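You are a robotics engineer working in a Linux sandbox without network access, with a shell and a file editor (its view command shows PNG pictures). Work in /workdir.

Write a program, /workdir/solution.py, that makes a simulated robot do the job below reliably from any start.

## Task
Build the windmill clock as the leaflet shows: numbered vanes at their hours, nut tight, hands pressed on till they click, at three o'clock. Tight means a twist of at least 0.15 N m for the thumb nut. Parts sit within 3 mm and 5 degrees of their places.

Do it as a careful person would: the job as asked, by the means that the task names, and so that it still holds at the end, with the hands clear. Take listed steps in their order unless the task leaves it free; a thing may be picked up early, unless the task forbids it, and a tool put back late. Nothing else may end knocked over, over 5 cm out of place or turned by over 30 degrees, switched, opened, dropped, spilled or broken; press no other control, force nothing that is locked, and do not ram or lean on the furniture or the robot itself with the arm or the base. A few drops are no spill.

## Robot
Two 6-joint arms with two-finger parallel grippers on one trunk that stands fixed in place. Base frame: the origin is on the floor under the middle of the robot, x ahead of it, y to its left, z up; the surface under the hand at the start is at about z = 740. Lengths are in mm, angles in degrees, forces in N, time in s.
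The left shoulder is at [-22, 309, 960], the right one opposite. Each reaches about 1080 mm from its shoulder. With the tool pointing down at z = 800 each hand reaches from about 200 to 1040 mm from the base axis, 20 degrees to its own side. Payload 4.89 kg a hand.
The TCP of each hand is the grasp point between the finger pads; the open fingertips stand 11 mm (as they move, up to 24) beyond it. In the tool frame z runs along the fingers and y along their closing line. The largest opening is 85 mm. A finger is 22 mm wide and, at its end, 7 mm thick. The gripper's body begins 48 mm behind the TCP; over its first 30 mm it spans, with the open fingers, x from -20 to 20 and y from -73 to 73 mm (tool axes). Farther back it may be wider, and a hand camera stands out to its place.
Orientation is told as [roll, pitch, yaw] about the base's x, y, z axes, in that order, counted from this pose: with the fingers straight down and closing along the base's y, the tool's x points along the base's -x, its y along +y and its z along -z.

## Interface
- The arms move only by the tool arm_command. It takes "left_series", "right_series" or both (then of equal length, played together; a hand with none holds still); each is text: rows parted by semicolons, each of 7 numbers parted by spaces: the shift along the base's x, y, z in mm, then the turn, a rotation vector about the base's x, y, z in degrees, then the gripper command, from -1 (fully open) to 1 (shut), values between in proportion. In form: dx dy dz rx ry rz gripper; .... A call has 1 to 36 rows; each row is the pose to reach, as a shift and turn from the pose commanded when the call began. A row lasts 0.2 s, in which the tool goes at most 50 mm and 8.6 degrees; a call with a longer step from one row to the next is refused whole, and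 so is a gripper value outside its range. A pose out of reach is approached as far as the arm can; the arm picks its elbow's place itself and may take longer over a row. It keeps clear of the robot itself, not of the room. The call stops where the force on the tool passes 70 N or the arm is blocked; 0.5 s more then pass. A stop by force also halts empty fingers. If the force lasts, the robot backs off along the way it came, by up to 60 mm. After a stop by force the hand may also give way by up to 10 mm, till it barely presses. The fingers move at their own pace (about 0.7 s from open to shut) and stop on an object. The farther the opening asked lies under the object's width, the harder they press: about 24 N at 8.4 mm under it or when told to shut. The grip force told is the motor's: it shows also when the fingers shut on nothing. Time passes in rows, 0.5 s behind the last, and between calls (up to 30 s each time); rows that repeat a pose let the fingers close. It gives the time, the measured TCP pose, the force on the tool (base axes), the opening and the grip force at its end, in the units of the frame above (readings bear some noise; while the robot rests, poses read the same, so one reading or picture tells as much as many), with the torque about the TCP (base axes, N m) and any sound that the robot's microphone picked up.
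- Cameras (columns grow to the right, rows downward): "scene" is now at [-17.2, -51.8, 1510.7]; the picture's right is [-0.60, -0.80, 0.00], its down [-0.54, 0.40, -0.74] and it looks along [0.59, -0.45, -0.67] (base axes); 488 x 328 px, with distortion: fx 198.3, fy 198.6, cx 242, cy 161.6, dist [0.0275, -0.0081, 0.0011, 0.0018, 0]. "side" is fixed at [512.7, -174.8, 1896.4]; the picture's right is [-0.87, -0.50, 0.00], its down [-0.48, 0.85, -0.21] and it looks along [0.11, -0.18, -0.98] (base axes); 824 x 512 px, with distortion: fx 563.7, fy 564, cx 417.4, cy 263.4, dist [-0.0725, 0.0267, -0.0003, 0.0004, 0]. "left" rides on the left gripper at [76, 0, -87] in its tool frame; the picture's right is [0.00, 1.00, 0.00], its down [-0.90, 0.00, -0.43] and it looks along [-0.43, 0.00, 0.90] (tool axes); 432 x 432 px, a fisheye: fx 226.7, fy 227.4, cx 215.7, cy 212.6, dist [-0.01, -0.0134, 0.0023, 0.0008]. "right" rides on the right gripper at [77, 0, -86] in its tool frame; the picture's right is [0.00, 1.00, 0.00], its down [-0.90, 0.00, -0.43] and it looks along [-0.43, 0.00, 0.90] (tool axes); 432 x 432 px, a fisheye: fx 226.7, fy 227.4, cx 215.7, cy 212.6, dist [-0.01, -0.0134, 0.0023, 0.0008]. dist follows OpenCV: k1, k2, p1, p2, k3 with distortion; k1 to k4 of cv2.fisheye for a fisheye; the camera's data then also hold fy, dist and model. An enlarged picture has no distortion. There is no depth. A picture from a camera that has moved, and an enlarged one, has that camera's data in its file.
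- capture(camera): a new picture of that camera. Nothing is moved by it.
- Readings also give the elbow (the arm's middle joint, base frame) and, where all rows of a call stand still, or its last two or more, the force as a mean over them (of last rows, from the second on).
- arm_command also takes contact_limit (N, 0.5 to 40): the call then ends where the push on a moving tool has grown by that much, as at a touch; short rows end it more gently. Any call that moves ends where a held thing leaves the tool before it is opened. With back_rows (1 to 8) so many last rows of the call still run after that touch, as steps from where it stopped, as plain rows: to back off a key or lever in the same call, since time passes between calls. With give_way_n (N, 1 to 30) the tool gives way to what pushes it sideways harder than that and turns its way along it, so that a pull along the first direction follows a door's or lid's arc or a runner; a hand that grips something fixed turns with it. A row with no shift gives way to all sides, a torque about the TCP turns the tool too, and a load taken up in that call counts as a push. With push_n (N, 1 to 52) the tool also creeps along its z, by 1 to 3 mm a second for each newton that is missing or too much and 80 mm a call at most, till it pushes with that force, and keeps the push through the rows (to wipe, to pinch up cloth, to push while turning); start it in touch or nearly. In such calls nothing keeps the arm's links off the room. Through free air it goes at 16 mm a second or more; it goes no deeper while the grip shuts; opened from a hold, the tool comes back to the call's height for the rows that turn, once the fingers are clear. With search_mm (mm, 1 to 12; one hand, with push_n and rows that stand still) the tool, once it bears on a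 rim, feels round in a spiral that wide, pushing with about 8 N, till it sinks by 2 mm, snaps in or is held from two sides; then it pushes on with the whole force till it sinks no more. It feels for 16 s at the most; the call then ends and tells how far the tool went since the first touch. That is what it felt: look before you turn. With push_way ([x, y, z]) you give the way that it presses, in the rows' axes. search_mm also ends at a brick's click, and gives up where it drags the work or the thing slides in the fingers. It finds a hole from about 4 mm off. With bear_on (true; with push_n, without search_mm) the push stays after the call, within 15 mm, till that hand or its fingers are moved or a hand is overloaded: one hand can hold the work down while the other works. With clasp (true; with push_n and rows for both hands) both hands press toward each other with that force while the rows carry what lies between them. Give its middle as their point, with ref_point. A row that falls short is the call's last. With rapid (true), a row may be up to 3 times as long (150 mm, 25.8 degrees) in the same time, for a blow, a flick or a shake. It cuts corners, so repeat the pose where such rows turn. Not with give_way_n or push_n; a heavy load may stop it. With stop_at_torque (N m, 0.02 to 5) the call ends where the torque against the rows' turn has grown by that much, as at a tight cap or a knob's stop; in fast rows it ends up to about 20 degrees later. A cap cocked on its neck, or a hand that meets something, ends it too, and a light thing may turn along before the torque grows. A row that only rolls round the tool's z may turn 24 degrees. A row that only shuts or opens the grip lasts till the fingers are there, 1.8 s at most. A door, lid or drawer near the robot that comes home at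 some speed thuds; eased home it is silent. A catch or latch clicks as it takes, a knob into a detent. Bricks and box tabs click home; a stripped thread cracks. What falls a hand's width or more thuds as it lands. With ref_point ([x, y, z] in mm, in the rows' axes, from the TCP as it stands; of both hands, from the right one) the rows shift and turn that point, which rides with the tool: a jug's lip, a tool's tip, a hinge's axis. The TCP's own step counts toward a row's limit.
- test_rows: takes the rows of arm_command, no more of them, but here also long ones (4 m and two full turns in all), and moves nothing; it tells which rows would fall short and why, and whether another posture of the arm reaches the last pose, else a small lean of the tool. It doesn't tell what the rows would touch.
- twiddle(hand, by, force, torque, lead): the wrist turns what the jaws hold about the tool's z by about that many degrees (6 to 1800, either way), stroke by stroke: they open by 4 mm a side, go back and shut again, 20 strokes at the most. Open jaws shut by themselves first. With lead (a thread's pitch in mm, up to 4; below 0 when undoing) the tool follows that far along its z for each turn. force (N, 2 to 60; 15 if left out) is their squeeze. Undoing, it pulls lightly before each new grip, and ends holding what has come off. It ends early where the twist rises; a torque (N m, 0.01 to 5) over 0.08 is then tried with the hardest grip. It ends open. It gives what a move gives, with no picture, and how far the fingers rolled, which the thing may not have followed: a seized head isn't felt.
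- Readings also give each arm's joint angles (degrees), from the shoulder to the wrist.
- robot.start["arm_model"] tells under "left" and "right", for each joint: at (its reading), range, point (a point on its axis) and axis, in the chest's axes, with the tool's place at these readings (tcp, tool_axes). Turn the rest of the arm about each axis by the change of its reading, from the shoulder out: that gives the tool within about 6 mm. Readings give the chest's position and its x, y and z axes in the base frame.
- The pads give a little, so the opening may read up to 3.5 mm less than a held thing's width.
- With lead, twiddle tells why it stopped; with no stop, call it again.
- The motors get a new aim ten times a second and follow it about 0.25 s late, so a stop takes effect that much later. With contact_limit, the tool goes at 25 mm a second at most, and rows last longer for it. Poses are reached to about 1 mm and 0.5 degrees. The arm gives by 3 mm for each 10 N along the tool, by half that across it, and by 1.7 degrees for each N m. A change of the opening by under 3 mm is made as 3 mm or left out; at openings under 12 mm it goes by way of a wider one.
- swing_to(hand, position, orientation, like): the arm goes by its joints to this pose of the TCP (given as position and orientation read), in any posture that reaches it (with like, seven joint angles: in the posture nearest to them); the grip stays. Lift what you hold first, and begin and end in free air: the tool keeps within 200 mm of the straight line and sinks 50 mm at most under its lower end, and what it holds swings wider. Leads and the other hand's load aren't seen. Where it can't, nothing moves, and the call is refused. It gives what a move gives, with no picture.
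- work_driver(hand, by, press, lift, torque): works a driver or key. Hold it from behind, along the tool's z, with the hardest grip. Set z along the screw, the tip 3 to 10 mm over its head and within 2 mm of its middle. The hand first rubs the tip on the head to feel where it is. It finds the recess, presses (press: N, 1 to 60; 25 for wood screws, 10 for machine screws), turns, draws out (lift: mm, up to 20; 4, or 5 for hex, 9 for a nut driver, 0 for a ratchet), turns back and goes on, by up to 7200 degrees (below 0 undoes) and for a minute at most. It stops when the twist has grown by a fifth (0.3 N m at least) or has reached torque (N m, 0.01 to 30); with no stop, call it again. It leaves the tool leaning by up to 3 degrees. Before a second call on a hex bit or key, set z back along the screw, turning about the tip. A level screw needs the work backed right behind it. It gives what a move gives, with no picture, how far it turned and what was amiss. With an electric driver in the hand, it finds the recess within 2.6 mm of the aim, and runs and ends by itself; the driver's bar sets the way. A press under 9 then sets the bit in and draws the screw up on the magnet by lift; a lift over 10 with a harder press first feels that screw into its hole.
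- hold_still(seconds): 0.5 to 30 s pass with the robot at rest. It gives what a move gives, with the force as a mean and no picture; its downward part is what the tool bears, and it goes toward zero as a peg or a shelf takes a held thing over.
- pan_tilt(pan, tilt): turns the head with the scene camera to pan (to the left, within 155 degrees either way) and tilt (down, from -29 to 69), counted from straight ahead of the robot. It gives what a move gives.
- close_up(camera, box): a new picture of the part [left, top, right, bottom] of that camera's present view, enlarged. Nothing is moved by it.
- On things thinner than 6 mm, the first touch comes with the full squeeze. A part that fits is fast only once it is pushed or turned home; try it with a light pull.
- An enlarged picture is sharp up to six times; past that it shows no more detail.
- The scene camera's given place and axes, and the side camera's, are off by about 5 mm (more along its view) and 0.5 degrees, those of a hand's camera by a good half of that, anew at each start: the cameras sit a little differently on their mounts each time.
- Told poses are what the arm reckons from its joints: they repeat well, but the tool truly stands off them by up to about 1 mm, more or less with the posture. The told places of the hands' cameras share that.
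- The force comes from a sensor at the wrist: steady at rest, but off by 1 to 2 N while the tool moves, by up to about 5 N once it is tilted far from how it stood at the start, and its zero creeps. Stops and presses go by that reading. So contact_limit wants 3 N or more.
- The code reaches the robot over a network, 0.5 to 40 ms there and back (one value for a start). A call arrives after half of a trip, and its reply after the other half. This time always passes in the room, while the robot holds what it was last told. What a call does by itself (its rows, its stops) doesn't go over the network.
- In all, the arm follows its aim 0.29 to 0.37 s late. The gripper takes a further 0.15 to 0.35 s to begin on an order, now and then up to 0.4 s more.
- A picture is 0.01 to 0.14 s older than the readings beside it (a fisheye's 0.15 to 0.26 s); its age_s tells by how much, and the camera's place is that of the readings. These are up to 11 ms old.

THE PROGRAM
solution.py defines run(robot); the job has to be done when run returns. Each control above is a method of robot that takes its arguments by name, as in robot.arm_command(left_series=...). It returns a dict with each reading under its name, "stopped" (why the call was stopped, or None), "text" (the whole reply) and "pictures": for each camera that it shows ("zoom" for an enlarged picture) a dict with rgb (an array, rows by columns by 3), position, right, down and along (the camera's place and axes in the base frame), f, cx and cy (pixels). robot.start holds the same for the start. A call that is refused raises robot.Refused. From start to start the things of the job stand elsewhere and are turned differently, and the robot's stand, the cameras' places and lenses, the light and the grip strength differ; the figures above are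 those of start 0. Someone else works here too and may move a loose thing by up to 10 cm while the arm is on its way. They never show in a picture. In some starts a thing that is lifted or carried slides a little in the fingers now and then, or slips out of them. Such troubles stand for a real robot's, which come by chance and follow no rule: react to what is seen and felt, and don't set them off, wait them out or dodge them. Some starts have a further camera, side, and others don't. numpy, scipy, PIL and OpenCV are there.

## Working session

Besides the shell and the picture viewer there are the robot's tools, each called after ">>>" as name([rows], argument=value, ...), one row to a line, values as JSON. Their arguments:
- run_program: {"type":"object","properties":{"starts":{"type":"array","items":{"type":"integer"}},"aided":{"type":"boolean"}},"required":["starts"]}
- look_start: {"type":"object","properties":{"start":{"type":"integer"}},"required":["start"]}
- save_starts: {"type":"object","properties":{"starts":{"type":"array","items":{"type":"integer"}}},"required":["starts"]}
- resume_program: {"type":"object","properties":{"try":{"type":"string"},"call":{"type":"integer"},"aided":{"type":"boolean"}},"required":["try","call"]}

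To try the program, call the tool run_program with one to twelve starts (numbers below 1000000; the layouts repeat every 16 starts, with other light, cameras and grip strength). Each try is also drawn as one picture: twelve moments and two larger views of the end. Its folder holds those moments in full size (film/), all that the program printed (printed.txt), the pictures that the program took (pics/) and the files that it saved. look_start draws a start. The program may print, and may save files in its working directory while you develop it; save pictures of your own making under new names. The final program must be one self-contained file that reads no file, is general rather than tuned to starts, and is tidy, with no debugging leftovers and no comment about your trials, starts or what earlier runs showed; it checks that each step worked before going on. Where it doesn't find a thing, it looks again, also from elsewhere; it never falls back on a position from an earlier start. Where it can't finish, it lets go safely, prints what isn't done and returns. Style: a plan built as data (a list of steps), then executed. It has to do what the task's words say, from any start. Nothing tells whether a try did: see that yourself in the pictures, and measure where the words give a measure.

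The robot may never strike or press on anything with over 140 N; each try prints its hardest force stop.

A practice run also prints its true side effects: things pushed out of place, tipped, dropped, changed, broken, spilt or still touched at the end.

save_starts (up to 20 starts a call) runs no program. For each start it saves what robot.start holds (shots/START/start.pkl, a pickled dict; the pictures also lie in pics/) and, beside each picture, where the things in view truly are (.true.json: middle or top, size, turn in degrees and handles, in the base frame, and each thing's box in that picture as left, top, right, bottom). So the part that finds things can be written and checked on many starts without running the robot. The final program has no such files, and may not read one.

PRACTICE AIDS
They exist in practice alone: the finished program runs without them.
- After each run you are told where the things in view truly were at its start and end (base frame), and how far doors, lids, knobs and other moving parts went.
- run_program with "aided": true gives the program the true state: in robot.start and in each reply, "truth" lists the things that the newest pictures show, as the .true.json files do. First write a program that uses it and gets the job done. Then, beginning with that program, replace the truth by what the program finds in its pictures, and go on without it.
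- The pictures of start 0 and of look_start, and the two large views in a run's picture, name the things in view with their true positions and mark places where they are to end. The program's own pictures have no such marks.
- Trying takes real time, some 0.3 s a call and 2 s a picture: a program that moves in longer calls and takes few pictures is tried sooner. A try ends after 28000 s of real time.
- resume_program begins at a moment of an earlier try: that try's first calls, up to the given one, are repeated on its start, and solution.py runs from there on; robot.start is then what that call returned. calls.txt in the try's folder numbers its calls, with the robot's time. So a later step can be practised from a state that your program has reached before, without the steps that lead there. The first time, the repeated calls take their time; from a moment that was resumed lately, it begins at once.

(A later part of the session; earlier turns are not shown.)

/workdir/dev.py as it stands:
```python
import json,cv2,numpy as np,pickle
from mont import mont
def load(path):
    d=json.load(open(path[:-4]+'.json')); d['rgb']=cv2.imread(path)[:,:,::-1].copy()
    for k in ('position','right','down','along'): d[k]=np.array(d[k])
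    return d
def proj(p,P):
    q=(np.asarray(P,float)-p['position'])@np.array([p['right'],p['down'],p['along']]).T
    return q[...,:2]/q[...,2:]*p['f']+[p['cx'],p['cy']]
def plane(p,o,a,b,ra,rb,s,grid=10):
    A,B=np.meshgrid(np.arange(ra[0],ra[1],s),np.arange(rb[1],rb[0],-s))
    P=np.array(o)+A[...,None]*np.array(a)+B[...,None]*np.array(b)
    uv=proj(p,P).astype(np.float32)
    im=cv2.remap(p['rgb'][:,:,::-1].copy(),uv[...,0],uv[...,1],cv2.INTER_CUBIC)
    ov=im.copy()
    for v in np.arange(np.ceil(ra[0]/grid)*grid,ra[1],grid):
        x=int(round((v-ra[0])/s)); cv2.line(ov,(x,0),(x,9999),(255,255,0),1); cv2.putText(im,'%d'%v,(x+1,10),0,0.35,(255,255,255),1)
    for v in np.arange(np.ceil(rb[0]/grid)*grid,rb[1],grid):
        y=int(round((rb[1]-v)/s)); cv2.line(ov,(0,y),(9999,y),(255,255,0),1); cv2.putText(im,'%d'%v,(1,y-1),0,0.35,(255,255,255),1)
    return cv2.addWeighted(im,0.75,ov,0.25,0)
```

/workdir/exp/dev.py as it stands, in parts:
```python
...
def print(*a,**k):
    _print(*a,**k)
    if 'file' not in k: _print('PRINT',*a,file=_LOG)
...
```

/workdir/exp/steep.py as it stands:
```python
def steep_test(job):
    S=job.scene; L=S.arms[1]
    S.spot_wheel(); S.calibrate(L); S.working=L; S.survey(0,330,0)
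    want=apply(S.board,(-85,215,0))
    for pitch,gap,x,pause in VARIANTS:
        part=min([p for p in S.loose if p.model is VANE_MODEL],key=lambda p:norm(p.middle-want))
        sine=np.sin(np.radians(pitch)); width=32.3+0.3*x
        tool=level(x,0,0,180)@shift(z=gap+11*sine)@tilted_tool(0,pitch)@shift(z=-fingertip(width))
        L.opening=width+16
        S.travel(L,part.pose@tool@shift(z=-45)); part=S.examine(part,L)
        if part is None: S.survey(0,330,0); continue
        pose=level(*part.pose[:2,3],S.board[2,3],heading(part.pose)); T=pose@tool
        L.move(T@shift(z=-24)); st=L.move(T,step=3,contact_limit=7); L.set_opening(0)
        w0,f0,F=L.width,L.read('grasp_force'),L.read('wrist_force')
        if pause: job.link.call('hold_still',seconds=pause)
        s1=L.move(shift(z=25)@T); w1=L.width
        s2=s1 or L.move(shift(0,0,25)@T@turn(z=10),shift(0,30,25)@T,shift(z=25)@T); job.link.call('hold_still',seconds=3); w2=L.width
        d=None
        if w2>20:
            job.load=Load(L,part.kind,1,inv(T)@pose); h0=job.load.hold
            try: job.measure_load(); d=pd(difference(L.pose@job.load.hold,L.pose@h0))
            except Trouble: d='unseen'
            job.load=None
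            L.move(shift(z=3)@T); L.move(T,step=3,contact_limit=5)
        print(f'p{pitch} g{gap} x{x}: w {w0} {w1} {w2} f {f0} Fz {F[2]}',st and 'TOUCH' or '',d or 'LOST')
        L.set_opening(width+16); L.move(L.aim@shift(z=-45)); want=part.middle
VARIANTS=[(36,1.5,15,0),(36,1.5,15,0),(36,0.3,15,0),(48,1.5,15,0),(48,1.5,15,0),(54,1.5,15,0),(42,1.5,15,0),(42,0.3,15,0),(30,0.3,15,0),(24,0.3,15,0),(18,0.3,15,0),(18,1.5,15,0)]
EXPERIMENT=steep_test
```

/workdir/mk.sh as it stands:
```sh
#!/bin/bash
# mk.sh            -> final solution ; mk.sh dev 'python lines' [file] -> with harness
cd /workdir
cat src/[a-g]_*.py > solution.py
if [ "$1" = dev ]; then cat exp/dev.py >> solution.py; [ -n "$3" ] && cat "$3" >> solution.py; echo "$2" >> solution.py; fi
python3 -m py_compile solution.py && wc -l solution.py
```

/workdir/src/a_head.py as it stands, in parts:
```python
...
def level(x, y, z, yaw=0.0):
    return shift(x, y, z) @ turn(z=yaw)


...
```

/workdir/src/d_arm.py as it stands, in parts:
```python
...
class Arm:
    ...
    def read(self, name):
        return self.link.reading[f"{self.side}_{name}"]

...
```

>>> run_program(starts=[17,33,49,1])

```text
start 17: the program ran to its end; ended at 267 s after 167 calls; force stops 0; side effects: none; picture: runs/037_start17/film.png
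truly, at the start (base frame, mm): plain vane middle [750.0, -230.0, 753.0], turned -90.0 degrees; plain vane middle [750.0, 200.0, 753.0], turned -90.0 degrees; number three vane middle [910.0, 266.0, 754.0], turned 90.0 degrees; plain vane middle [750.0, -362.0, 753.0], turned -90.0 degrees; plain vane middle [750.0, 266.0, 753.0], turned 90.0 degrees; number six vane middle [750.0, -296.0, 754.0], turned 90.0 degrees; plain vane middle [721.0, 425.0, 753.0], turned -110.0 degrees; plain vane middle [910.0, 200.0, 753.0], turned -90.0 degrees; number nine vane middle [750.0, 332.0, 754.0], turned -90.0 degrees; plain vane middle [910.0, 332.0, 753.0], turned -90.0 degrees; plain vane middle [888.0, 433.0, 753.0], turned 113.0 degrees; hub cover middle [939.0, -259.0, 757.0], turned 12.0 degrees; thumb nut middle [783.0, -476.0, 750.0], turned -110.0 degrees; hour hand middle [888.0, -365.0, 754.0], turned 0.0 degrees; minute hand middle [905.0, -420.0, 754.0], turned -90.0 degrees; clock frame middle [852.0, -15.0, 787.0], turned -90.0 degrees
truly, at the end (base frame, mm): plain vane middle [750.0, -230.0, 753.0], turned -90.0 degrees; plain vane middle [779.0, 155.0, 753.0], turned -86.0 degrees; number three vane middle [910.0, 266.0, 754.0], turned 90.0 degrees; plain vane middle [750.0, -362.0, 753.0], turned -90.0 degrees; plain vane middle [750.0, 266.0, 753.0], turned 90.0 degrees; number six vane middle [750.0, -296.0, 754.0], turned 90.0 degrees; plain vane middle [721.0, 425.0, 753.0], turned -110.0 degrees; plain vane middle [910.0, 200.0, 753.0], turned -90.0 degrees; number nine vane middle [750.0, 332.0, 754.0], turned -90.0 degrees; plain vane middle [910.0, 332.0, 753.0], turned -90.0 degrees; plain vane middle [888.0, 433.0, 753.0], turned 113.0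 degrees; hub cover middle [939.0, -259.0, 757.0], turned 12.0 degrees; thumb nut middle [783.0, -476.0, 750.0], turned -110.0 degrees; hour hand middle [888.0, -365.0, 754.0], turned 0.0 degrees; minute hand middle [905.0, -420.0, 754.0], turned -90.0 degrees; clock frame middle [852.0, -15.0, 787.0], turned -90.0 degrees
p36 g1.5 x15: w 36.0 0.0 0.0 f 40.8 Fz 0.4  LOST
p36 g1.5 x15: w 36.0 0.0 0.0 f 41.3 Fz 0.0  LOST
p36 g0.3 x15: w 36.5 14.7 0.0 f 39.4 Fz 0.2  LOST
p48 g1.5 x15: w 35.5 24.0 0.0 f 40.9 Fz 0.0  LOST
p48 g1.5 x15: w 35.5 35.5 35.5 f 40.4 Fz 0.5  (-0.5 -0.3 -0.0 -0.0 0.0 -0.0)
p54 g1.5 x15: w 35.5 35.5 35.5 f 40.5 Fz 0.0  (-0.3 -0.3 -0.0 -0.0 0.0 -0.2)
p42 g1.5 x15: w 35.5 35.5 35.5 f 40.5 Fz -0.2  (0.1 -0.6 -0.0 -0.0 0.0 -0.2)
p42 g0.3 x15: w 36.0 36.0 36.0 f 40.8 Fz 0.0  (-0.5 -0.2 -0.0 -0.0 0.0 -0.2)
p30 g0.3 x15: w 35.5 0.0 0.0 f 40.8 Fz 5.3  LOST
p24 g0.3 x15: w 34.4 0.0 0.0 f 40.7 Fz 7.8  LOST
p18 g0.3 x15: w 0.0 0.0 0.0 f 30.7 Fz 18.3  LOST
p18 g1.5 x15: w 0.0 0.0 0.0 f 32.7 Fz 1.3  LOST
reached step 0 of 21 calls 167 t 266.6 real 344

start 33: the program ran to its end; ended at 291 s after 174 calls; force stops 0; side effects: none; picture: runs/037_start33/film.png
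truly, at the start (base frame, mm): plain vane middle [750.0, -230.0, 753.0], turned -90.0 degrees; plain vane middle [750.0, 200.0, 753.0], turned -90.0 degrees; number three vane middle [910.0, 266.0, 754.0], turned 90.0 degrees; plain vane middle [750.0, -362.0, 753.0], turned -90.0 degrees; plain vane middle [750.0, 266.0, 753.0], turned 90.0 degrees; number six vane middle [750.0, -296.0, 754.0], turned 90.0 degrees; plain vane middle [721.0, 425.0, 753.0], turned -110.0 degrees; plain vane middle [910.0, 200.0, 753.0], turned -90.0 degrees; number nine vane middle [750.0, 332.0, 754.0], turned -90.0 degrees; plain vane middle [910.0, 332.0, 753.0], turned -90.0 degrees; plain vane middle [888.0, 433.0, 753.0], turned 113.0 degrees; hub cover middle [939.0, -259.0, 757.0], turned 12.0 degrees; thumb nut middle [783.0, -476.0, 750.0], turned -110.0 degrees; hour hand middle [888.0, -365.0, 754.0], turned 0.0 degrees; minute hand middle [905.0, -420.0, 754.0], turned -90.0 degrees
truly, at the end (base frame, mm): plain vane middle [750.0, -230.0, 753.0], turned -90.0 degrees; plain vane middle [773.0, 191.0, 753.0], turned -14.0 degrees; number three vane middle [910.0, 266.0, 754.0], turned 90.0 degrees; plain vane middle [750.0, -362.0, 753.0], turned -90.0 degrees; plain vane middle [750.0, 269.0, 753.0], turned 93.0 degrees; number six vane middle [750.0, -296.0, 754.0], turned 90.0 degrees; plain vane middle [721.0, 425.0, 753.0], turned -110.0 degrees; plain vane middle [910.0, 200.0, 753.0], turned -90.0 degrees; number nine vane middle [750.0, 332.0, 754.0], turned -90.0 degrees; plain vane middle [910.0, 332.0, 753.0], turned -90.0 degrees; plain vane middle [888.0, 433.0, 753.0], turned 113.0 degrees; hub cover middle [939.0, -259.0, 757.0], turned 12.0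 degrees; thumb nut middle [783.0, -476.0, 750.0], turned -110.0 degrees; hour hand middle [888.0, -365.0, 754.0], turned 0.0 degrees; minute hand middle [905.0, -420.0, 754.0], turned -90.0 degrees; clock frame middle [852.0, -15.0, 787.0], turned -90.0 degrees
p36 g1.5 x15: w 35.1 35.1 0.0 f 44.1 Fz 3.7  LOST
p36 g0.3 x15: w 35.9 35.9 35.9 f 43.7 Fz 1.0  (-0.2 0.2 -0.0 -0.0 0.0 0.2)
p48 g1.5 x15: w 35.5 35.5 35.5 f 43.6 Fz 1.1  (-0.7 -0.2 -0.0 -0.0 0.0 0.1)
p48 g1.5 x15: w 35.5 35.5 35.5 f 43.5 Fz 0.4  (-0.5 -0.4 -0.0 -0.0 0.0 -0.0)
p54 g1.5 x15: w 35.5 35.5 35.5 f 44.0 Fz 0.7  (-0.3 -0.2 -0.0 -0.0 0.0 0.2)
p42 g1.5 x15: w 35.5 35.5 35.5 f 43.9 Fz 1.4  (-0.3 0.4 -0.0 -0.0 0.0 -0.2)
p42 g0.3 x15: w 36.3 36.3 36.3 f 43.6 Fz 0.8  (-0.5 -0.4 -0.0 -0.0 0.0 -0.2)
p30 g0.3 x15: w 36.7 0.0 0.0 f 43.7 Fz 1.1  LOST
p24 g0.3 x15: w 35.5 0.0 0.0 f 44.6 Fz 6.3  LOST
p18 g0.3 x15: w 0.0 0.0 0.0 f 34.1 Fz 1.7  LOST
p18 g1.5 x15: w 0.0 0.0 0.0 f 33.9 Fz 15.1  LOST
reached step 0 of 21 calls 174 t 290.6 real 376

start 49: the program ran to its end; ended at 277 s after 164 calls; force stops 0; side effects: none; picture: runs/037_start49/film.png
truly, at the start (base frame, mm): plain vane middle [750.0, -230.0, 753.0], turned -90.0 degrees; plain vane middle [750.0, 200.0, 753.0], turned -90.0 degrees; number three vane middle [910.0, 266.0, 754.0], turned 90.0 degrees; plain vane middle [750.0, -362.0, 753.0], turned -90.0 degrees; plain vane middle [750.0, 266.0, 753.0], turned 90.0 degrees; number six vane middle [750.0, -296.0, 754.0], turned 90.0 degrees; plain vane middle [721.0, 425.0, 753.0], turned -110.0 degrees; plain vane middle [910.0, 200.0, 753.0], turned -90.0 degrees; number nine vane middle [750.0, 332.0, 754.0], turned -90.0 degrees; plain vane middle [910.0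, 332.0, 753.0], turned -90.0 degrees; plain vane middle [888.0, 433.0, 753.0], turned 113.0 degrees; hub cover middle [939.0, -259.0, 757.0], turned 12.0 degrees; thumb nut middle [783.0, -476.0, 750.0], turned -110.0 degrees; hour hand middle [888.0, -365.0, 754.0], turned 0.0 degrees; minute hand middle [905.0, -420.0, 754.0], turned -90.0 degrees; clock frame middle [852.0, -15.0, 787.0], turned -90.0 degrees
truly, at the end (base frame, mm): plain vane middle [750.0, -230.0, 753.0], turned -90.0 degrees; plain vane middle [809.0, 192.0, 753.0], turned -16.0 degrees; number three vane middle [910.0, 266.0, 754.0], turned 90.0 degrees; plain vane middle [750.0, -362.0, 753.0], turned -90.0 degrees; plain vane middle [750.0, 267.0, 753.0], turned 91.0 degrees; number six vane middle [750.0, -296.0, 754.0], turned 90.0 degrees; plain vane middle [721.0, 425.0, 753.0], turned -110.0 degrees; plain vane middle [910.0, 200.0, 753.0], turned -90.0 degrees; number nine vane middle [750.0, 332.0, 754.0], turned -90.0 degrees; plain vane middle [910.0, 332.0, 753.0], turned -90.0 degrees; plain vane middle [888.0, 433.0, 753.0], turned 113.0 degrees; hub cover middle [939.0, -259.0, 757.0], turned 12.0 degrees; thumb nut middle [783.0, -476.0, 750.0], turned -110.0 degrees; hour hand middle [888.0, -365.0, 754.0], turned 0.0 degrees; minute hand middle [905.0, -420.0, 754.0], turned -90.0 degrees; clock frame middle [852.0, -15.0, 787.0], turned -90.0 degrees
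p36 g1.5 x15: w 35.6 0.0 0.0 f 41.9 Fz 0.9  LOST
p36 g1.5 x15: w 35.6 24.0 0.0 f 40.8 Fz 0.6  LOST
p36 g0.3 x15: w 36.4 0.0 0.0 f 42.0 Fz 0.4  LOST
p48 g1.5 x15: w 35.6 35.6 0.0 f 41.9 Fz 0.2  LOST
p54 g1.5 x15: w 35.6 35.6 35.6 f 41.5 Fz 0.8  (-0.2 -0.0 -0.0 -0.0 0.0 0.1)
p42 g1.5 x15: w 35.6 35.6 35.6 f 41.7 Fz 0.4  (-0.2 -0.0 -0.0 -0.0 0.0 0.3)
p42 g0.3 x15: w 36.0 36.0 36.0 f 42.1 Fz -0.1  (-0.2 0.1 -0.0 -0.0 0.0 0.3)
p30 g0.3 x15: w 35.2 0.0 0.0 f 41.4 Fz 5.3  LOST
p24 g0.3 x15: w 34.4 22.0 0.0 f 40.9 Fz 7.8  LOST
p18 g0.3 x15: w 39.2 39.2 0.0 f 42.0 Fz 0.4  LOST
p18 g1.5 x15: w 0.0 0.0 0.0 f 34.4 Fz 0.8  LOST
reached step 0 of 21 calls 164 t 276.7 real 361

start 1: the program ran to its end; ended at 283 s after 170 calls; force stops 0; side effects: none; picture: runs/037_start1/film.png
truly, at the start (base frame, mm): plain vane middle [750.0, -230.0, 753.0], turned -90.0 degrees; plain vane middle [750.0, 200.0, 753.0], turned -90.0 degrees; number three vane middle [910.0, 266.0, 754.0], turned 90.0 degrees; plain vane middle [750.0, -362.0, 753.0], turned -90.0 degrees; plain vane middle [750.0, 266.0, 753.0], turned 90.0 degrees; number six vane middle [750.0, -296.0, 754.0], turned 90.0 degrees; plain vane middle [721.0, 425.0, 753.0], turned -110.0 degrees; plain vane middle [910.0, 200.0, 753.0], turned -90.0 degrees; number nine vane middle [750.0, 332.0, 754.0], turned -90.0 degrees; plain vane middle [910.0, 332.0, 753.0], turned -90.0 degrees; plain vane middle [888.0, 433.0, 753.0], turned 113.0 degrees; hub cover middle [939.0, -259.0, 757.0], turned 12.0 degrees; thumb nut middle [783.0, -476.0, 750.0], turned -110.0 degrees; hour hand middle [888.0, -365.0, 754.0], turned 0.0 degrees; minute hand middle [905.0, -420.0, 754.0], turned -90.0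 degrees
truly, at the end (base frame, mm): plain vane middle [750.0, -230.0, 753.0], turned -90.0 degrees; plain vane middle [780.0, 193.0, 753.0], turned -25.0 degrees; number three vane middle [910.0, 266.0, 754.0], turned 90.0 degrees; plain vane middle [750.0, -362.0, 753.0], turned -90.0 degrees; plain vane middle [750.0, 269.0, 753.0], turned 93.0 degrees; number six vane middle [750.0, -296.0, 754.0], turned 90.0 degrees; plain vane middle [721.0, 425.0, 753.0], turned -110.0 degrees; plain vane middle [910.0, 200.0, 753.0], turned -90.0 degrees; number nine vane middle [750.0, 332.0, 754.0], turned -90.0 degrees; plain vane middle [910.0, 332.0, 753.0], turned -90.0 degrees; plain vane middle [888.0, 433.0, 753.0], turned 113.0 degrees; hub cover middle [939.0, -259.0, 757.0], turned 12.0 degrees; thumb nut middle [783.0, -476.0, 750.0], turned -110.0 degrees; hour hand middle [888.0, -365.0, 754.0], turned 0.0 degrees; minute hand middle [905.0, -420.0, 754.0], turned -90.0 degrees; clock frame middle [852.0, -15.0, 787.0], turned -90.0 degrees
p36 g1.5 x15: w 36.0 36.0 0.0 f 36.6 Fz -0.9  LOST
p36 g0.3 x15: w 36.4 36.4 36.4 f 36.9 Fz -1.3  (-0.0 -0.3 -0.0 -0.0 0.0 0.2)
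p48 g1.5 x15: w 35.5 35.5 35.5 f 35.9 Fz -0.6  (-0.2 -0.4 -0.0 -0.0 0.0 0.3)
p48 g1.5 x15: w 35.5 35.5 35.5 f 36.3 Fz -1.2  (-0.3 0.2 -0.0 -0.0 0.0 0.2)
p54 g1.5 x15: w 35.5 35.5 35.5 f 37.2 Fz -1.0  (-0.3 -0.2 -0.0 -0.0 0.0 0.1)
p42 g1.5 x15: w 35.5 24.0 0.0 f 36.5 Fz -1.0  LOST
p42 g0.3 x15: w 36.0 36.0 36.0 f 36.8 Fz -1.3  (0.0 -0.1 -0.0 -0.0 0.0 0.3)
p30 g0.3 x15: w 35.5 0.0 0.0 f 36.9 Fz 3.0  LOST
p24 g0.3 x15: w 35.2 0.0 0.0 f 36.6 Fz 5.9  LOST
p18 g0.3 x15: w 32.5 0.0 0.0 f 36.7 Fz 14.4  LOST
p18 g1.5 x15: w 0.0 0.0 0.0 f 26.7 Fz 0.1  LOST
reached step 0 of 21 calls 170 t 283.4 real 369
```

```bash
cd /workdir && ls runs/036_start29/ runs/036_start29/film | head -40; python3 -c "
from PIL import Image
im=Image.open('runs/036_start29/film.png'); print(im.size)"
```

```text
runs/036_start29/:
calls.txt
dev.pkl
film
film.png
log.txt
pics
printed.txt
solution.py

runs/036_start29/film:
00_0s.png
01_48s.png
02_70s.png
03_120s.png
04_171s.png
05_214s.png
06_299s.png
07_374s.png
08_521s.png
09_721s.png
10_799s.png
11_890s.png
(1280, 1000)
```

View /workdir/runs/036_start29/film.png

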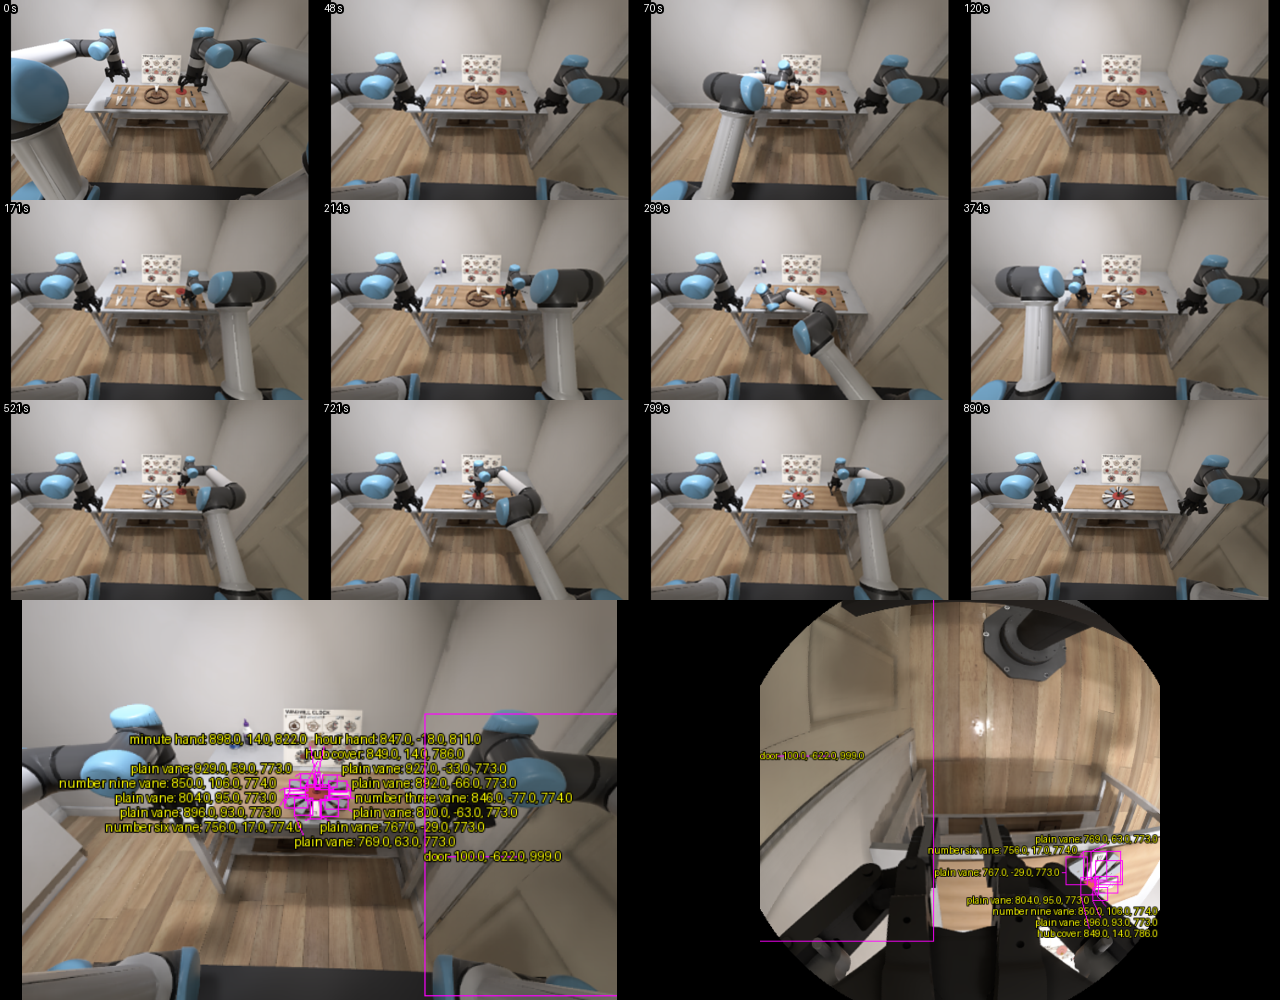

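```bash
cd /workdir && python3 - <<'EOF'
s=open('exp/steep.py').read()
s=s.replace("sine=np.sin(np.radians(pitch)); width=32.3+0.3*x","sine=abs(np.sin(np.radians(pitch))); width=35.3+0.3*x")
s=s.replace("tool=level(x,0,0,180)@","tool=level(x,0,0,0)@")
s=s.replace("seconds=3)","seconds=12)")
s=s[:s.index('VARIANTS=[')]+"VARIANTS=[(-12,1.5,24,0),(-12,1.5,24,0),(-12,2.5,24,0),(-12,2.0,24,0),(-12,0.5,24,0),(-9,1.5,24,0),(-9,2.5,24,0),(-6,2.5,24,0),(-6,3,24,0),(0,4.5,15,0),(0,5.5,15,0),(-6,1.5,-39,0),(-12,1.5,-39,0),(0,1.5,-39,0)]\nEXPERIMENT=steep_test\n"
open('exp/steep2.py','w').write(s)
EOF
./mk.sh dev '' exp/steep2.py
```

```text
1862 solution.py
```

>>> run_program(starts=[17,49,1])

```text
start 17: the program ran to its end; ended at 450 s after 217 calls; force stops 0; side effects: none; picture: runs/038_start17/film.png
truly, at the start (base frame, mm): plain vane middle [750.0, -230.0, 753.0], turned -90.0 degrees; plain vane middle [750.0, 200.0, 753.0], turned -90.0 degrees; number three vane middle [910.0, 266.0, 754.0], turned 90.0 degrees; plain vane middle [750.0, -362.0, 753.0], turned -90.0 degrees; plain vane middle [750.0, 266.0, 753.0], turned 90.0 degrees; number six vane middle [750.0, -296.0, 754.0], turned 90.0 degrees; plain vane middle [721.0, 425.0, 753.0], turned -110.0 degrees; plain vane middle [910.0, 200.0, 753.0], turned -90.0 degrees; number nine vane middle [750.0, 332.0, 754.0], turned -90.0 degrees; plain vane middle [910.0, 332.0, 753.0], turned -90.0 degrees; plain vane middle [888.0, 433.0, 753.0], turned 113.0 degrees; hub cover middle [939.0, -259.0, 757.0], turned 12.0 degrees; thumb nut middle [783.0, -476.0, 750.0], turned -110.0 degrees; hour hand middle [888.0, -365.0, 754.0], turned 0.0 degrees; minute hand middle [905.0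, -420.0, 754.0], turned -90.0 degrees; clock frame middle [852.0, -15.0, 787.0], turned -90.0 degrees
truly, at the end (base frame, mm): plain vane middle [750.0, -230.0, 753.0], turned -90.0 degrees; plain vane middle [746.0, 192.0, 753.0], turned -92.0 degrees; number three vane middle [910.0, 266.0, 754.0], turned 90.0 degrees; plain vane middle [750.0, -362.0, 753.0], turned -90.0 degrees; plain vane middle [750.0, 266.0, 753.0], turned 90.0 degrees; number six vane middle [750.0, -296.0, 754.0], turned 90.0 degrees; plain vane middle [721.0, 425.0, 753.0], turned -110.0 degrees; plain vane middle [910.0, 200.0, 753.0], turned -90.0 degrees; number nine vane middle [750.0, 332.0, 754.0], turned -90.0 degrees; plain vane middle [910.0, 332.0, 753.0], turned -90.0 degrees; plain vane middle [888.0, 433.0, 753.0], turned 113.0 degrees; hub cover middle [939.0, -259.0, 757.0], turned 12.0 degrees; thumb nut middle [783.0, -476.0, 750.0], turned -110.0 degrees; hour hand middle [888.0, -365.0, 754.0], turned 0.0 degrees; minute hand middle [905.0, -420.0, 754.0], turned -90.0 degrees; clock work board middle [835.0, -15.0, 744.0], turned -90.0 degrees
p-12 g1.5 x24: w 42.4 42.4 42.4 f 40.6 Fz 0.4  (0.1 -0.7 -0.7 -0.4 0.0 -0.0)
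p-12 g1.5 x24: w 42.4 42.4 42.4 f 40.6 Fz -0.1  (-0.7 -0.8 -0.7 -0.5 0.1 -0.3)
p-12 g2.5 x24: w 0.0 0.0 0.0 f 30.6 Fz 16.1  LOST
p-12 g2.0 x24: w 42.4 42.4 42.4 f 40.1 Fz 0.3  (0.4 -0.5 -1.1 -0.6 -0.2 -0.5)
p-12 g0.5 x24: w 42.4 42.4 42.4 f 40.7 Fz -0.2  (0.1 -0.5 -0.0 -0.0 0.0 -0.5)
p-9 g1.5 x24: w 42.4 42.4 42.4 f 40.6 Fz 1.3  (0.3 -0.2 -0.0 -0.0 0.0 -0.5)
p-9 g2.5 x24: w 42.4 42.4 42.4 f 40.5 Fz -0.1  (-0.3 -0.1 -0.0 0.0 0.0 -0.5)
p-6 g2.5 x24: w 42.9 42.9 42.9 f 40.6 Fz 0.2  (-0.4 -0.2 -0.9 -0.3 -0.2 -0.6)
p-6 g3 x24: w 42.4 42.4 42.4 f 40.5 Fz 0.1  (-0.2 -0.5 -0.0 -0.0 0.0 -0.4)
p0 g4.5 x15: w 40.0 40.0 40.0 f 40.4 Fz 0.4  (-0.6 -0.4 -0.0 -0.0 0.0 -0.5)
p0 g5.5 x15: w 40.0 40.0 40.0 f 39.8 Fz 0.5  (-0.5 -0.4 -0.0 -0.0 0.0 -0.5)
p-6 g1.5 x-39: w 23.7 0.0 0.0 f 40.7 Fz 0.0  LOST
p-12 g1.5 x-39: w 23.2 23.2 23.2 f 40.6 Fz 0.8  (0.7 -0.5 -1.3 0.7 0.1 0.2)
p0 g1.5 x-39: w 23.7 23.7 22.7 f 40.9 Fz -0.2  (2.4 -0.3 -0.0 0.0 0.0 0.3)
reached step 0 of 21 calls 217 t 450.0 real 543

start 49: the program ran to its end; ended at 448 s after 220 calls; force stops 0; side effects: none; picture: runs/038_start49/film.png
truly, at the start (base frame, mm): plain vane middle [750.0, -230.0, 753.0], turned -90.0 degrees; plain vane middle [750.0, 200.0, 753.0], turned -90.0 degrees; number three vane middle [910.0, 266.0, 754.0], turned 90.0 degrees; plain vane middle [750.0, -362.0, 753.0], turned -90.0 degrees; plain vane middle [750.0, 266.0, 753.0], turned 90.0 degrees; number six vane middle [750.0, -296.0, 754.0], turned 90.0 degrees; plain vane middle [721.0, 425.0, 753.0], turned -110.0 degrees; plain vane middle [910.0, 200.0, 753.0], turned -90.0 degrees; number nine vane middle [750.0, 332.0, 754.0], turned -90.0 degrees; plain vane middle [910.0, 332.0, 753.0], turned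 -90.0 degrees; plain vane middle [888.0, 433.0, 753.0], turned 113.0 degrees; hub cover middle [939.0, -259.0, 757.0], turned 12.0 degrees; thumb nut middle [783.0, -476.0, 750.0], turned -110.0 degrees; hour hand middle [888.0, -365.0, 754.0], turned 0.0 degrees; minute hand middle [905.0, -420.0, 754.0], turned -90.0 degrees; clock frame middle [852.0, -15.0, 787.0], turned -90.0 degrees
truly, at the end (base frame, mm): plain vane middle [750.0, -230.0, 753.0], turned -90.0 degrees; plain vane middle [750.0, 203.0, 753.0], turned -91.0 degrees; number three vane middle [910.0, 266.0, 754.0], turned 90.0 degrees; plain vane middle [750.0, -362.0, 753.0], turned -90.0 degrees; plain vane middle [750.0, 266.0, 753.0], turned 90.0 degrees; number six vane middle [750.0, -296.0, 754.0], turned 90.0 degrees; plain vane middle [721.0, 425.0, 753.0], turned -110.0 degrees; plain vane middle [910.0, 200.0, 753.0], turned -90.0 degrees; number nine vane middle [750.0, 332.0, 754.0], turned -90.0 degrees; plain vane middle [910.0, 332.0, 753.0], turned -90.0 degrees; plain vane middle [888.0, 433.0, 753.0], turned 113.0 degrees; hub cover middle [939.0, -259.0, 757.0], turned 12.0 degrees; thumb nut middle [783.0, -476.0, 750.0], turned -110.0 degrees; hour hand middle [888.0, -365.0, 754.0], turned 0.0 degrees; minute hand middle [905.0, -420.0, 754.0], turned -90.0 degrees; clock frame middle [852.0, -15.0, 787.0], turned -90.0 degrees
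p-12 g1.5 x24: w 42.0 42.0 42.0 f 42.0 Fz 3.2  (0.3 0.3 -0.8 0.0 -0.0 -0.2)
p-12 g1.5 x24: w 42.0 42.0 42.0 f 42.1 Fz -0.4  (-0.1 0.1 -0.0 -0.0 0.0 -0.3)
p-12 g2.5 x24: w 0.0 0.0 0.0 f 31.7 Fz 0.4  LOST
p-12 g2.0 x24: w 42.0 42.0 42.0 f 41.5 Fz -0.5  (0.5 0.2 -0.0 0.0 0.0 -0.3)
p-12 g0.5 x24: w 42.0 42.0 42.0 f 42.4 Fz -0.2  (1.1 -0.1 -1.0 -0.4 0.1 -0.3)
p-9 g1.5 x24: w 42.0 42.0 42.0 f 41.6 Fz -0.2  (0.5 -0.1 -0.7 -0.0 0.0 -0.1)
p-9 g2.5 x24: w 42.0 42.0 42.0 f 41.9 Fz -0.1  (-0.0 -0.2 -0.0 -0.0 0.0 0.2)
p-6 g2.5 x24: w 42.4 42.4 42.4 f 41.7 Fz 2.2  (-0.1 -0.2 -0.9 -0.2 -0.3 -0.1)
p-6 g3 x24: w 42.4 42.4 42.4 f 42.0 Fz -0.4  (0.1 -0.1 -0.0 -0.0 0.0 0.2)
p0 g4.5 x15: w 39.2 39.2 39.2 f 41.4 Fz 0.4  (0.8 0.2 -0.0 -0.0 -0.0 -0.1)
p0 g5.5 x15: w 39.6 39.6 39.6 f 41.7 Fz 0.3  (0.1 0.1 -0.0 -0.0 0.0 0.1)
p-6 g1.5 x-39: w 23.2 23.2 23.2 f 42.0 Fz 0.2  (1.0 0.3 -1.4 -0.1 -0.0 -0.1)
p-12 g1.5 x-39: w 22.8 22.8 22.8 f 41.7 Fz -0.2  (5.1 -0.6 -3.5 -0.8 -1.2 -0.5)
p0 g1.5 x-39: w 23.2 23.2 23.2 f 41.7 Fz 0.8  (0.6 0.3 -0.0 -0.0 0.0 -0.2)
reached step 0 of 21 calls 220 t 447.6 real 546

start 1: the program ran to its end; ended at 123 s after 59 calls; force stops 0; side effects: none; picture: runs/038_start1/film.png
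truly, at the start (base frame, mm): plain vane middle [750.0, -230.0, 753.0], turned -90.0 degrees; plain vane middle [750.0, 200.0, 753.0], turned -90.0 degrees; number three vane middle [910.0, 266.0, 754.0], turned 90.0 degrees; plain vane middle [750.0, -362.0, 753.0], turned -90.0 degrees; plain vane middle [750.0, 266.0, 753.0], turned 90.0 degrees; number six vane middle [750.0, -296.0, 754.0], turned 90.0 degrees; plain vane middle [721.0, 425.0, 753.0], turned -110.0 degrees; plain vane middle [910.0, 200.0, 753.0], turned -90.0 degrees; number nine vane middle [750.0, 332.0, 754.0], turned -90.0 degrees; plain vane middle [910.0, 332.0, 753.0], turned -90.0 degrees; plain vane middle [888.0, 433.0, 753.0], turned 113.0 degrees; hub cover middle [939.0, -259.0, 757.0], turned 12.0 degrees; thumb nut middle [783.0, -476.0, 750.0], turned -110.0 degrees; hour hand middle [888.0, -365.0, 754.0], turned 0.0 degrees; minute hand middle [905.0, -420.0, 754.0], turned -90.0 degrees
truly, at the end (base frame, mm): plain vane middle [750.0, -230.0, 753.0], turned -90.0 degrees; plain vane middle [731.0, 134.0, 753.0], turned -105.0 degrees; number three vane middle [910.0, 266.0, 754.0], turned 90.0 degrees; plain vane middle [750.0, -362.0, 753.0], turned -90.0 degrees; plain vane middle [750.0, 266.0, 753.0], turned 90.0 degrees; number six vane middle [750.0, -296.0, 754.0], turned 90.0 degrees; plain vane middle [721.0, 425.0, 753.0], turned -110.0 degrees; plain vane middle [910.0, 200.0, 753.0], turned -90.0 degrees; number nine vane middle [750.0, 332.0, 754.0], turned -90.0 degrees; plain vane middle [910.0, 332.0, 753.0], turned -90.0 degrees; plain vane middle [888.0, 433.0, 753.0], turned 113.0 degrees; hub cover middle [939.0, -259.0, 757.0], turned 12.0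 degrees; thumb nut middle [783.0, -476.0, 750.0], turned -110.0 degrees; hour hand middle [888.0, -365.0, 754.0], turned 0.0 degrees; minute hand middle [905.0, -420.0, 754.0], turned -90.0 degrees; clock work board middle [835.0, -15.0, 744.0], turned -90.0 degrees
p-12 g1.5 x24: w 0.0 0.0 0.0 f 26.8 Fz 0.1  LOST
ep_test
    s2=s1 or L.move(shift(0,0,25)@T@turn(z=10),shift(0,30,25)@T,shift(z=25)@T); job.link.call('hold_still',seconds=12); w2=L.width
             ~~~~~~^^^^^^^^^^^^^^^^^^^^^^^^^^^^^^^^^^^^^^^^^^^^^^^^^^^^^^^^^^^
  File "solution.py", line 708, in move
    return self.follow(poses[1:] or poses, **options)
           ~~~~~~~~~~~^^^^^^^^^^^^^^^^^^^^^^^^^^^^^^^
  File "solution.py", line 690, in follow
    stopped = self.link.call("arm_command", **{f"{self.side}_series": text}, **options)
  File "solution.py", line 749, in call
    raise Trouble(f"{control} was refused: {refusal}") from None
<run_path>.Trouble: arm_command was refused: series must be text of numbers, spaces and semicolons

reached step 0 of 21 calls 58 t 122.6 real 163
```

```bash
cd /workdir && grep -v "^  \|^Trace" runs/038_start1/log.txt | tail -22 | cut -c1-260; grep examine runs/038_start1/log.txt | cut -c1-200
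```

```text
#42 t79/106 arm_ l view<survey  (842.6 316.2 1156.9) (0.0 0.0 0.1) w 58.8 F (0.3 -0.1 -0.7) Mz -0.04  
#44 pic left survey<steep_test
#45 pic left survey<steep_test
#46 pic left survey<steep_test
#47 pic left survey<steep_test
#48 t102/141 arm_ l steep_test<run  (757.6 275.1 921.2) (-5.1 -8.7 -149.2) w 58.8 F (0.7 0.0 0.2) Mz 0.0  
#49 t103/144 arm_ l steep_test<run  (741.3 266.1 877.5) (-0.7 -11.6 -176.8) w 58.8 F (0.8 -0.1 0.2) Mz 0.02  
#51 pic left examine<steep_test
#52 t106/146 arm_ l steep_test<run  (738.6 264.1 838.4) (-0.7 -12.1 -177.2) w 58.8 F (0.4 0.6 0.2) Mz 0.03  
#53 t109/149 arm_ l steep_test<run {'contact_limit': 7} (734.0 263.3 803.5) (-1.2 -12.1 -177.1) w 58.8 F (1.1 0.2 0.0) Mz 0.04  
#54 t110/151 arm_ l set_opening<steep_test  (734.0 263.3 803.5) (-1.2 -12.1 -177.1) w 0.0 F (1.1 0.2 -0.0) Mz 0.05  
#55 t111/152 arm_ l steep_test<run  (733.1 262.2 802.5) (-1.2 -12.1 -177.1) w 0.0 F (0.4 0.3 0.3) Mz 0.01  
#56 t116/156 arm_ l steep_test<run  (732.9 262.6 802.9) (-6.5 10.4 -30.1) w 0.0 F (0.8 0.1 0.2) Mz 0.02  
#57 t120/161 arm_ l steep_test<run  (732.8 262.0 802.9) (9.8 -5.4 117.7) w 0.0 F (1.0 0.0 -0.2) Mz 0.01  
#58 t123/163 arm_ l steep_test<run  (733.0 272.5 802.7) (1.0 -11.6 174.0) w 0.0 F (0.9 0.5 -0.6) Mz 0.02  
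REFUSED arm_command steep_test<run series must be text of numbers, spaces and semicolons
PRINT ep_test
<run_path>.Trouble: arm_command was refused: series must be text of numbers, spaces and semicolons

<run_path>.Trouble: arm_command was refused: series must be text of numbers, spaces and semicolons

PRINT reached step 0 of 21 calls 58 t 122.6 real 163
#31 pic left examine<steep_test
  == examine ('plain', '[749.7 200.6 748.9 | yaw 0.3 lean 0.0]', np.float64(0.87), '(-1.0 -0.7 -0.0 -0.0 0.0 -0.0)') cpu 0.0
#41 pic left examine<steep_test
  == examine None cpu 1.6
#51 pic left examine<steep_test
  == examine ('plain', '[749.5 266.6 748.9 | yaw -179.7 lean 0.0]', np.float64(0.86), '(-0.9 0.2 -0.0 0.0 -0.0 -0.1)') cpu 0.0
```

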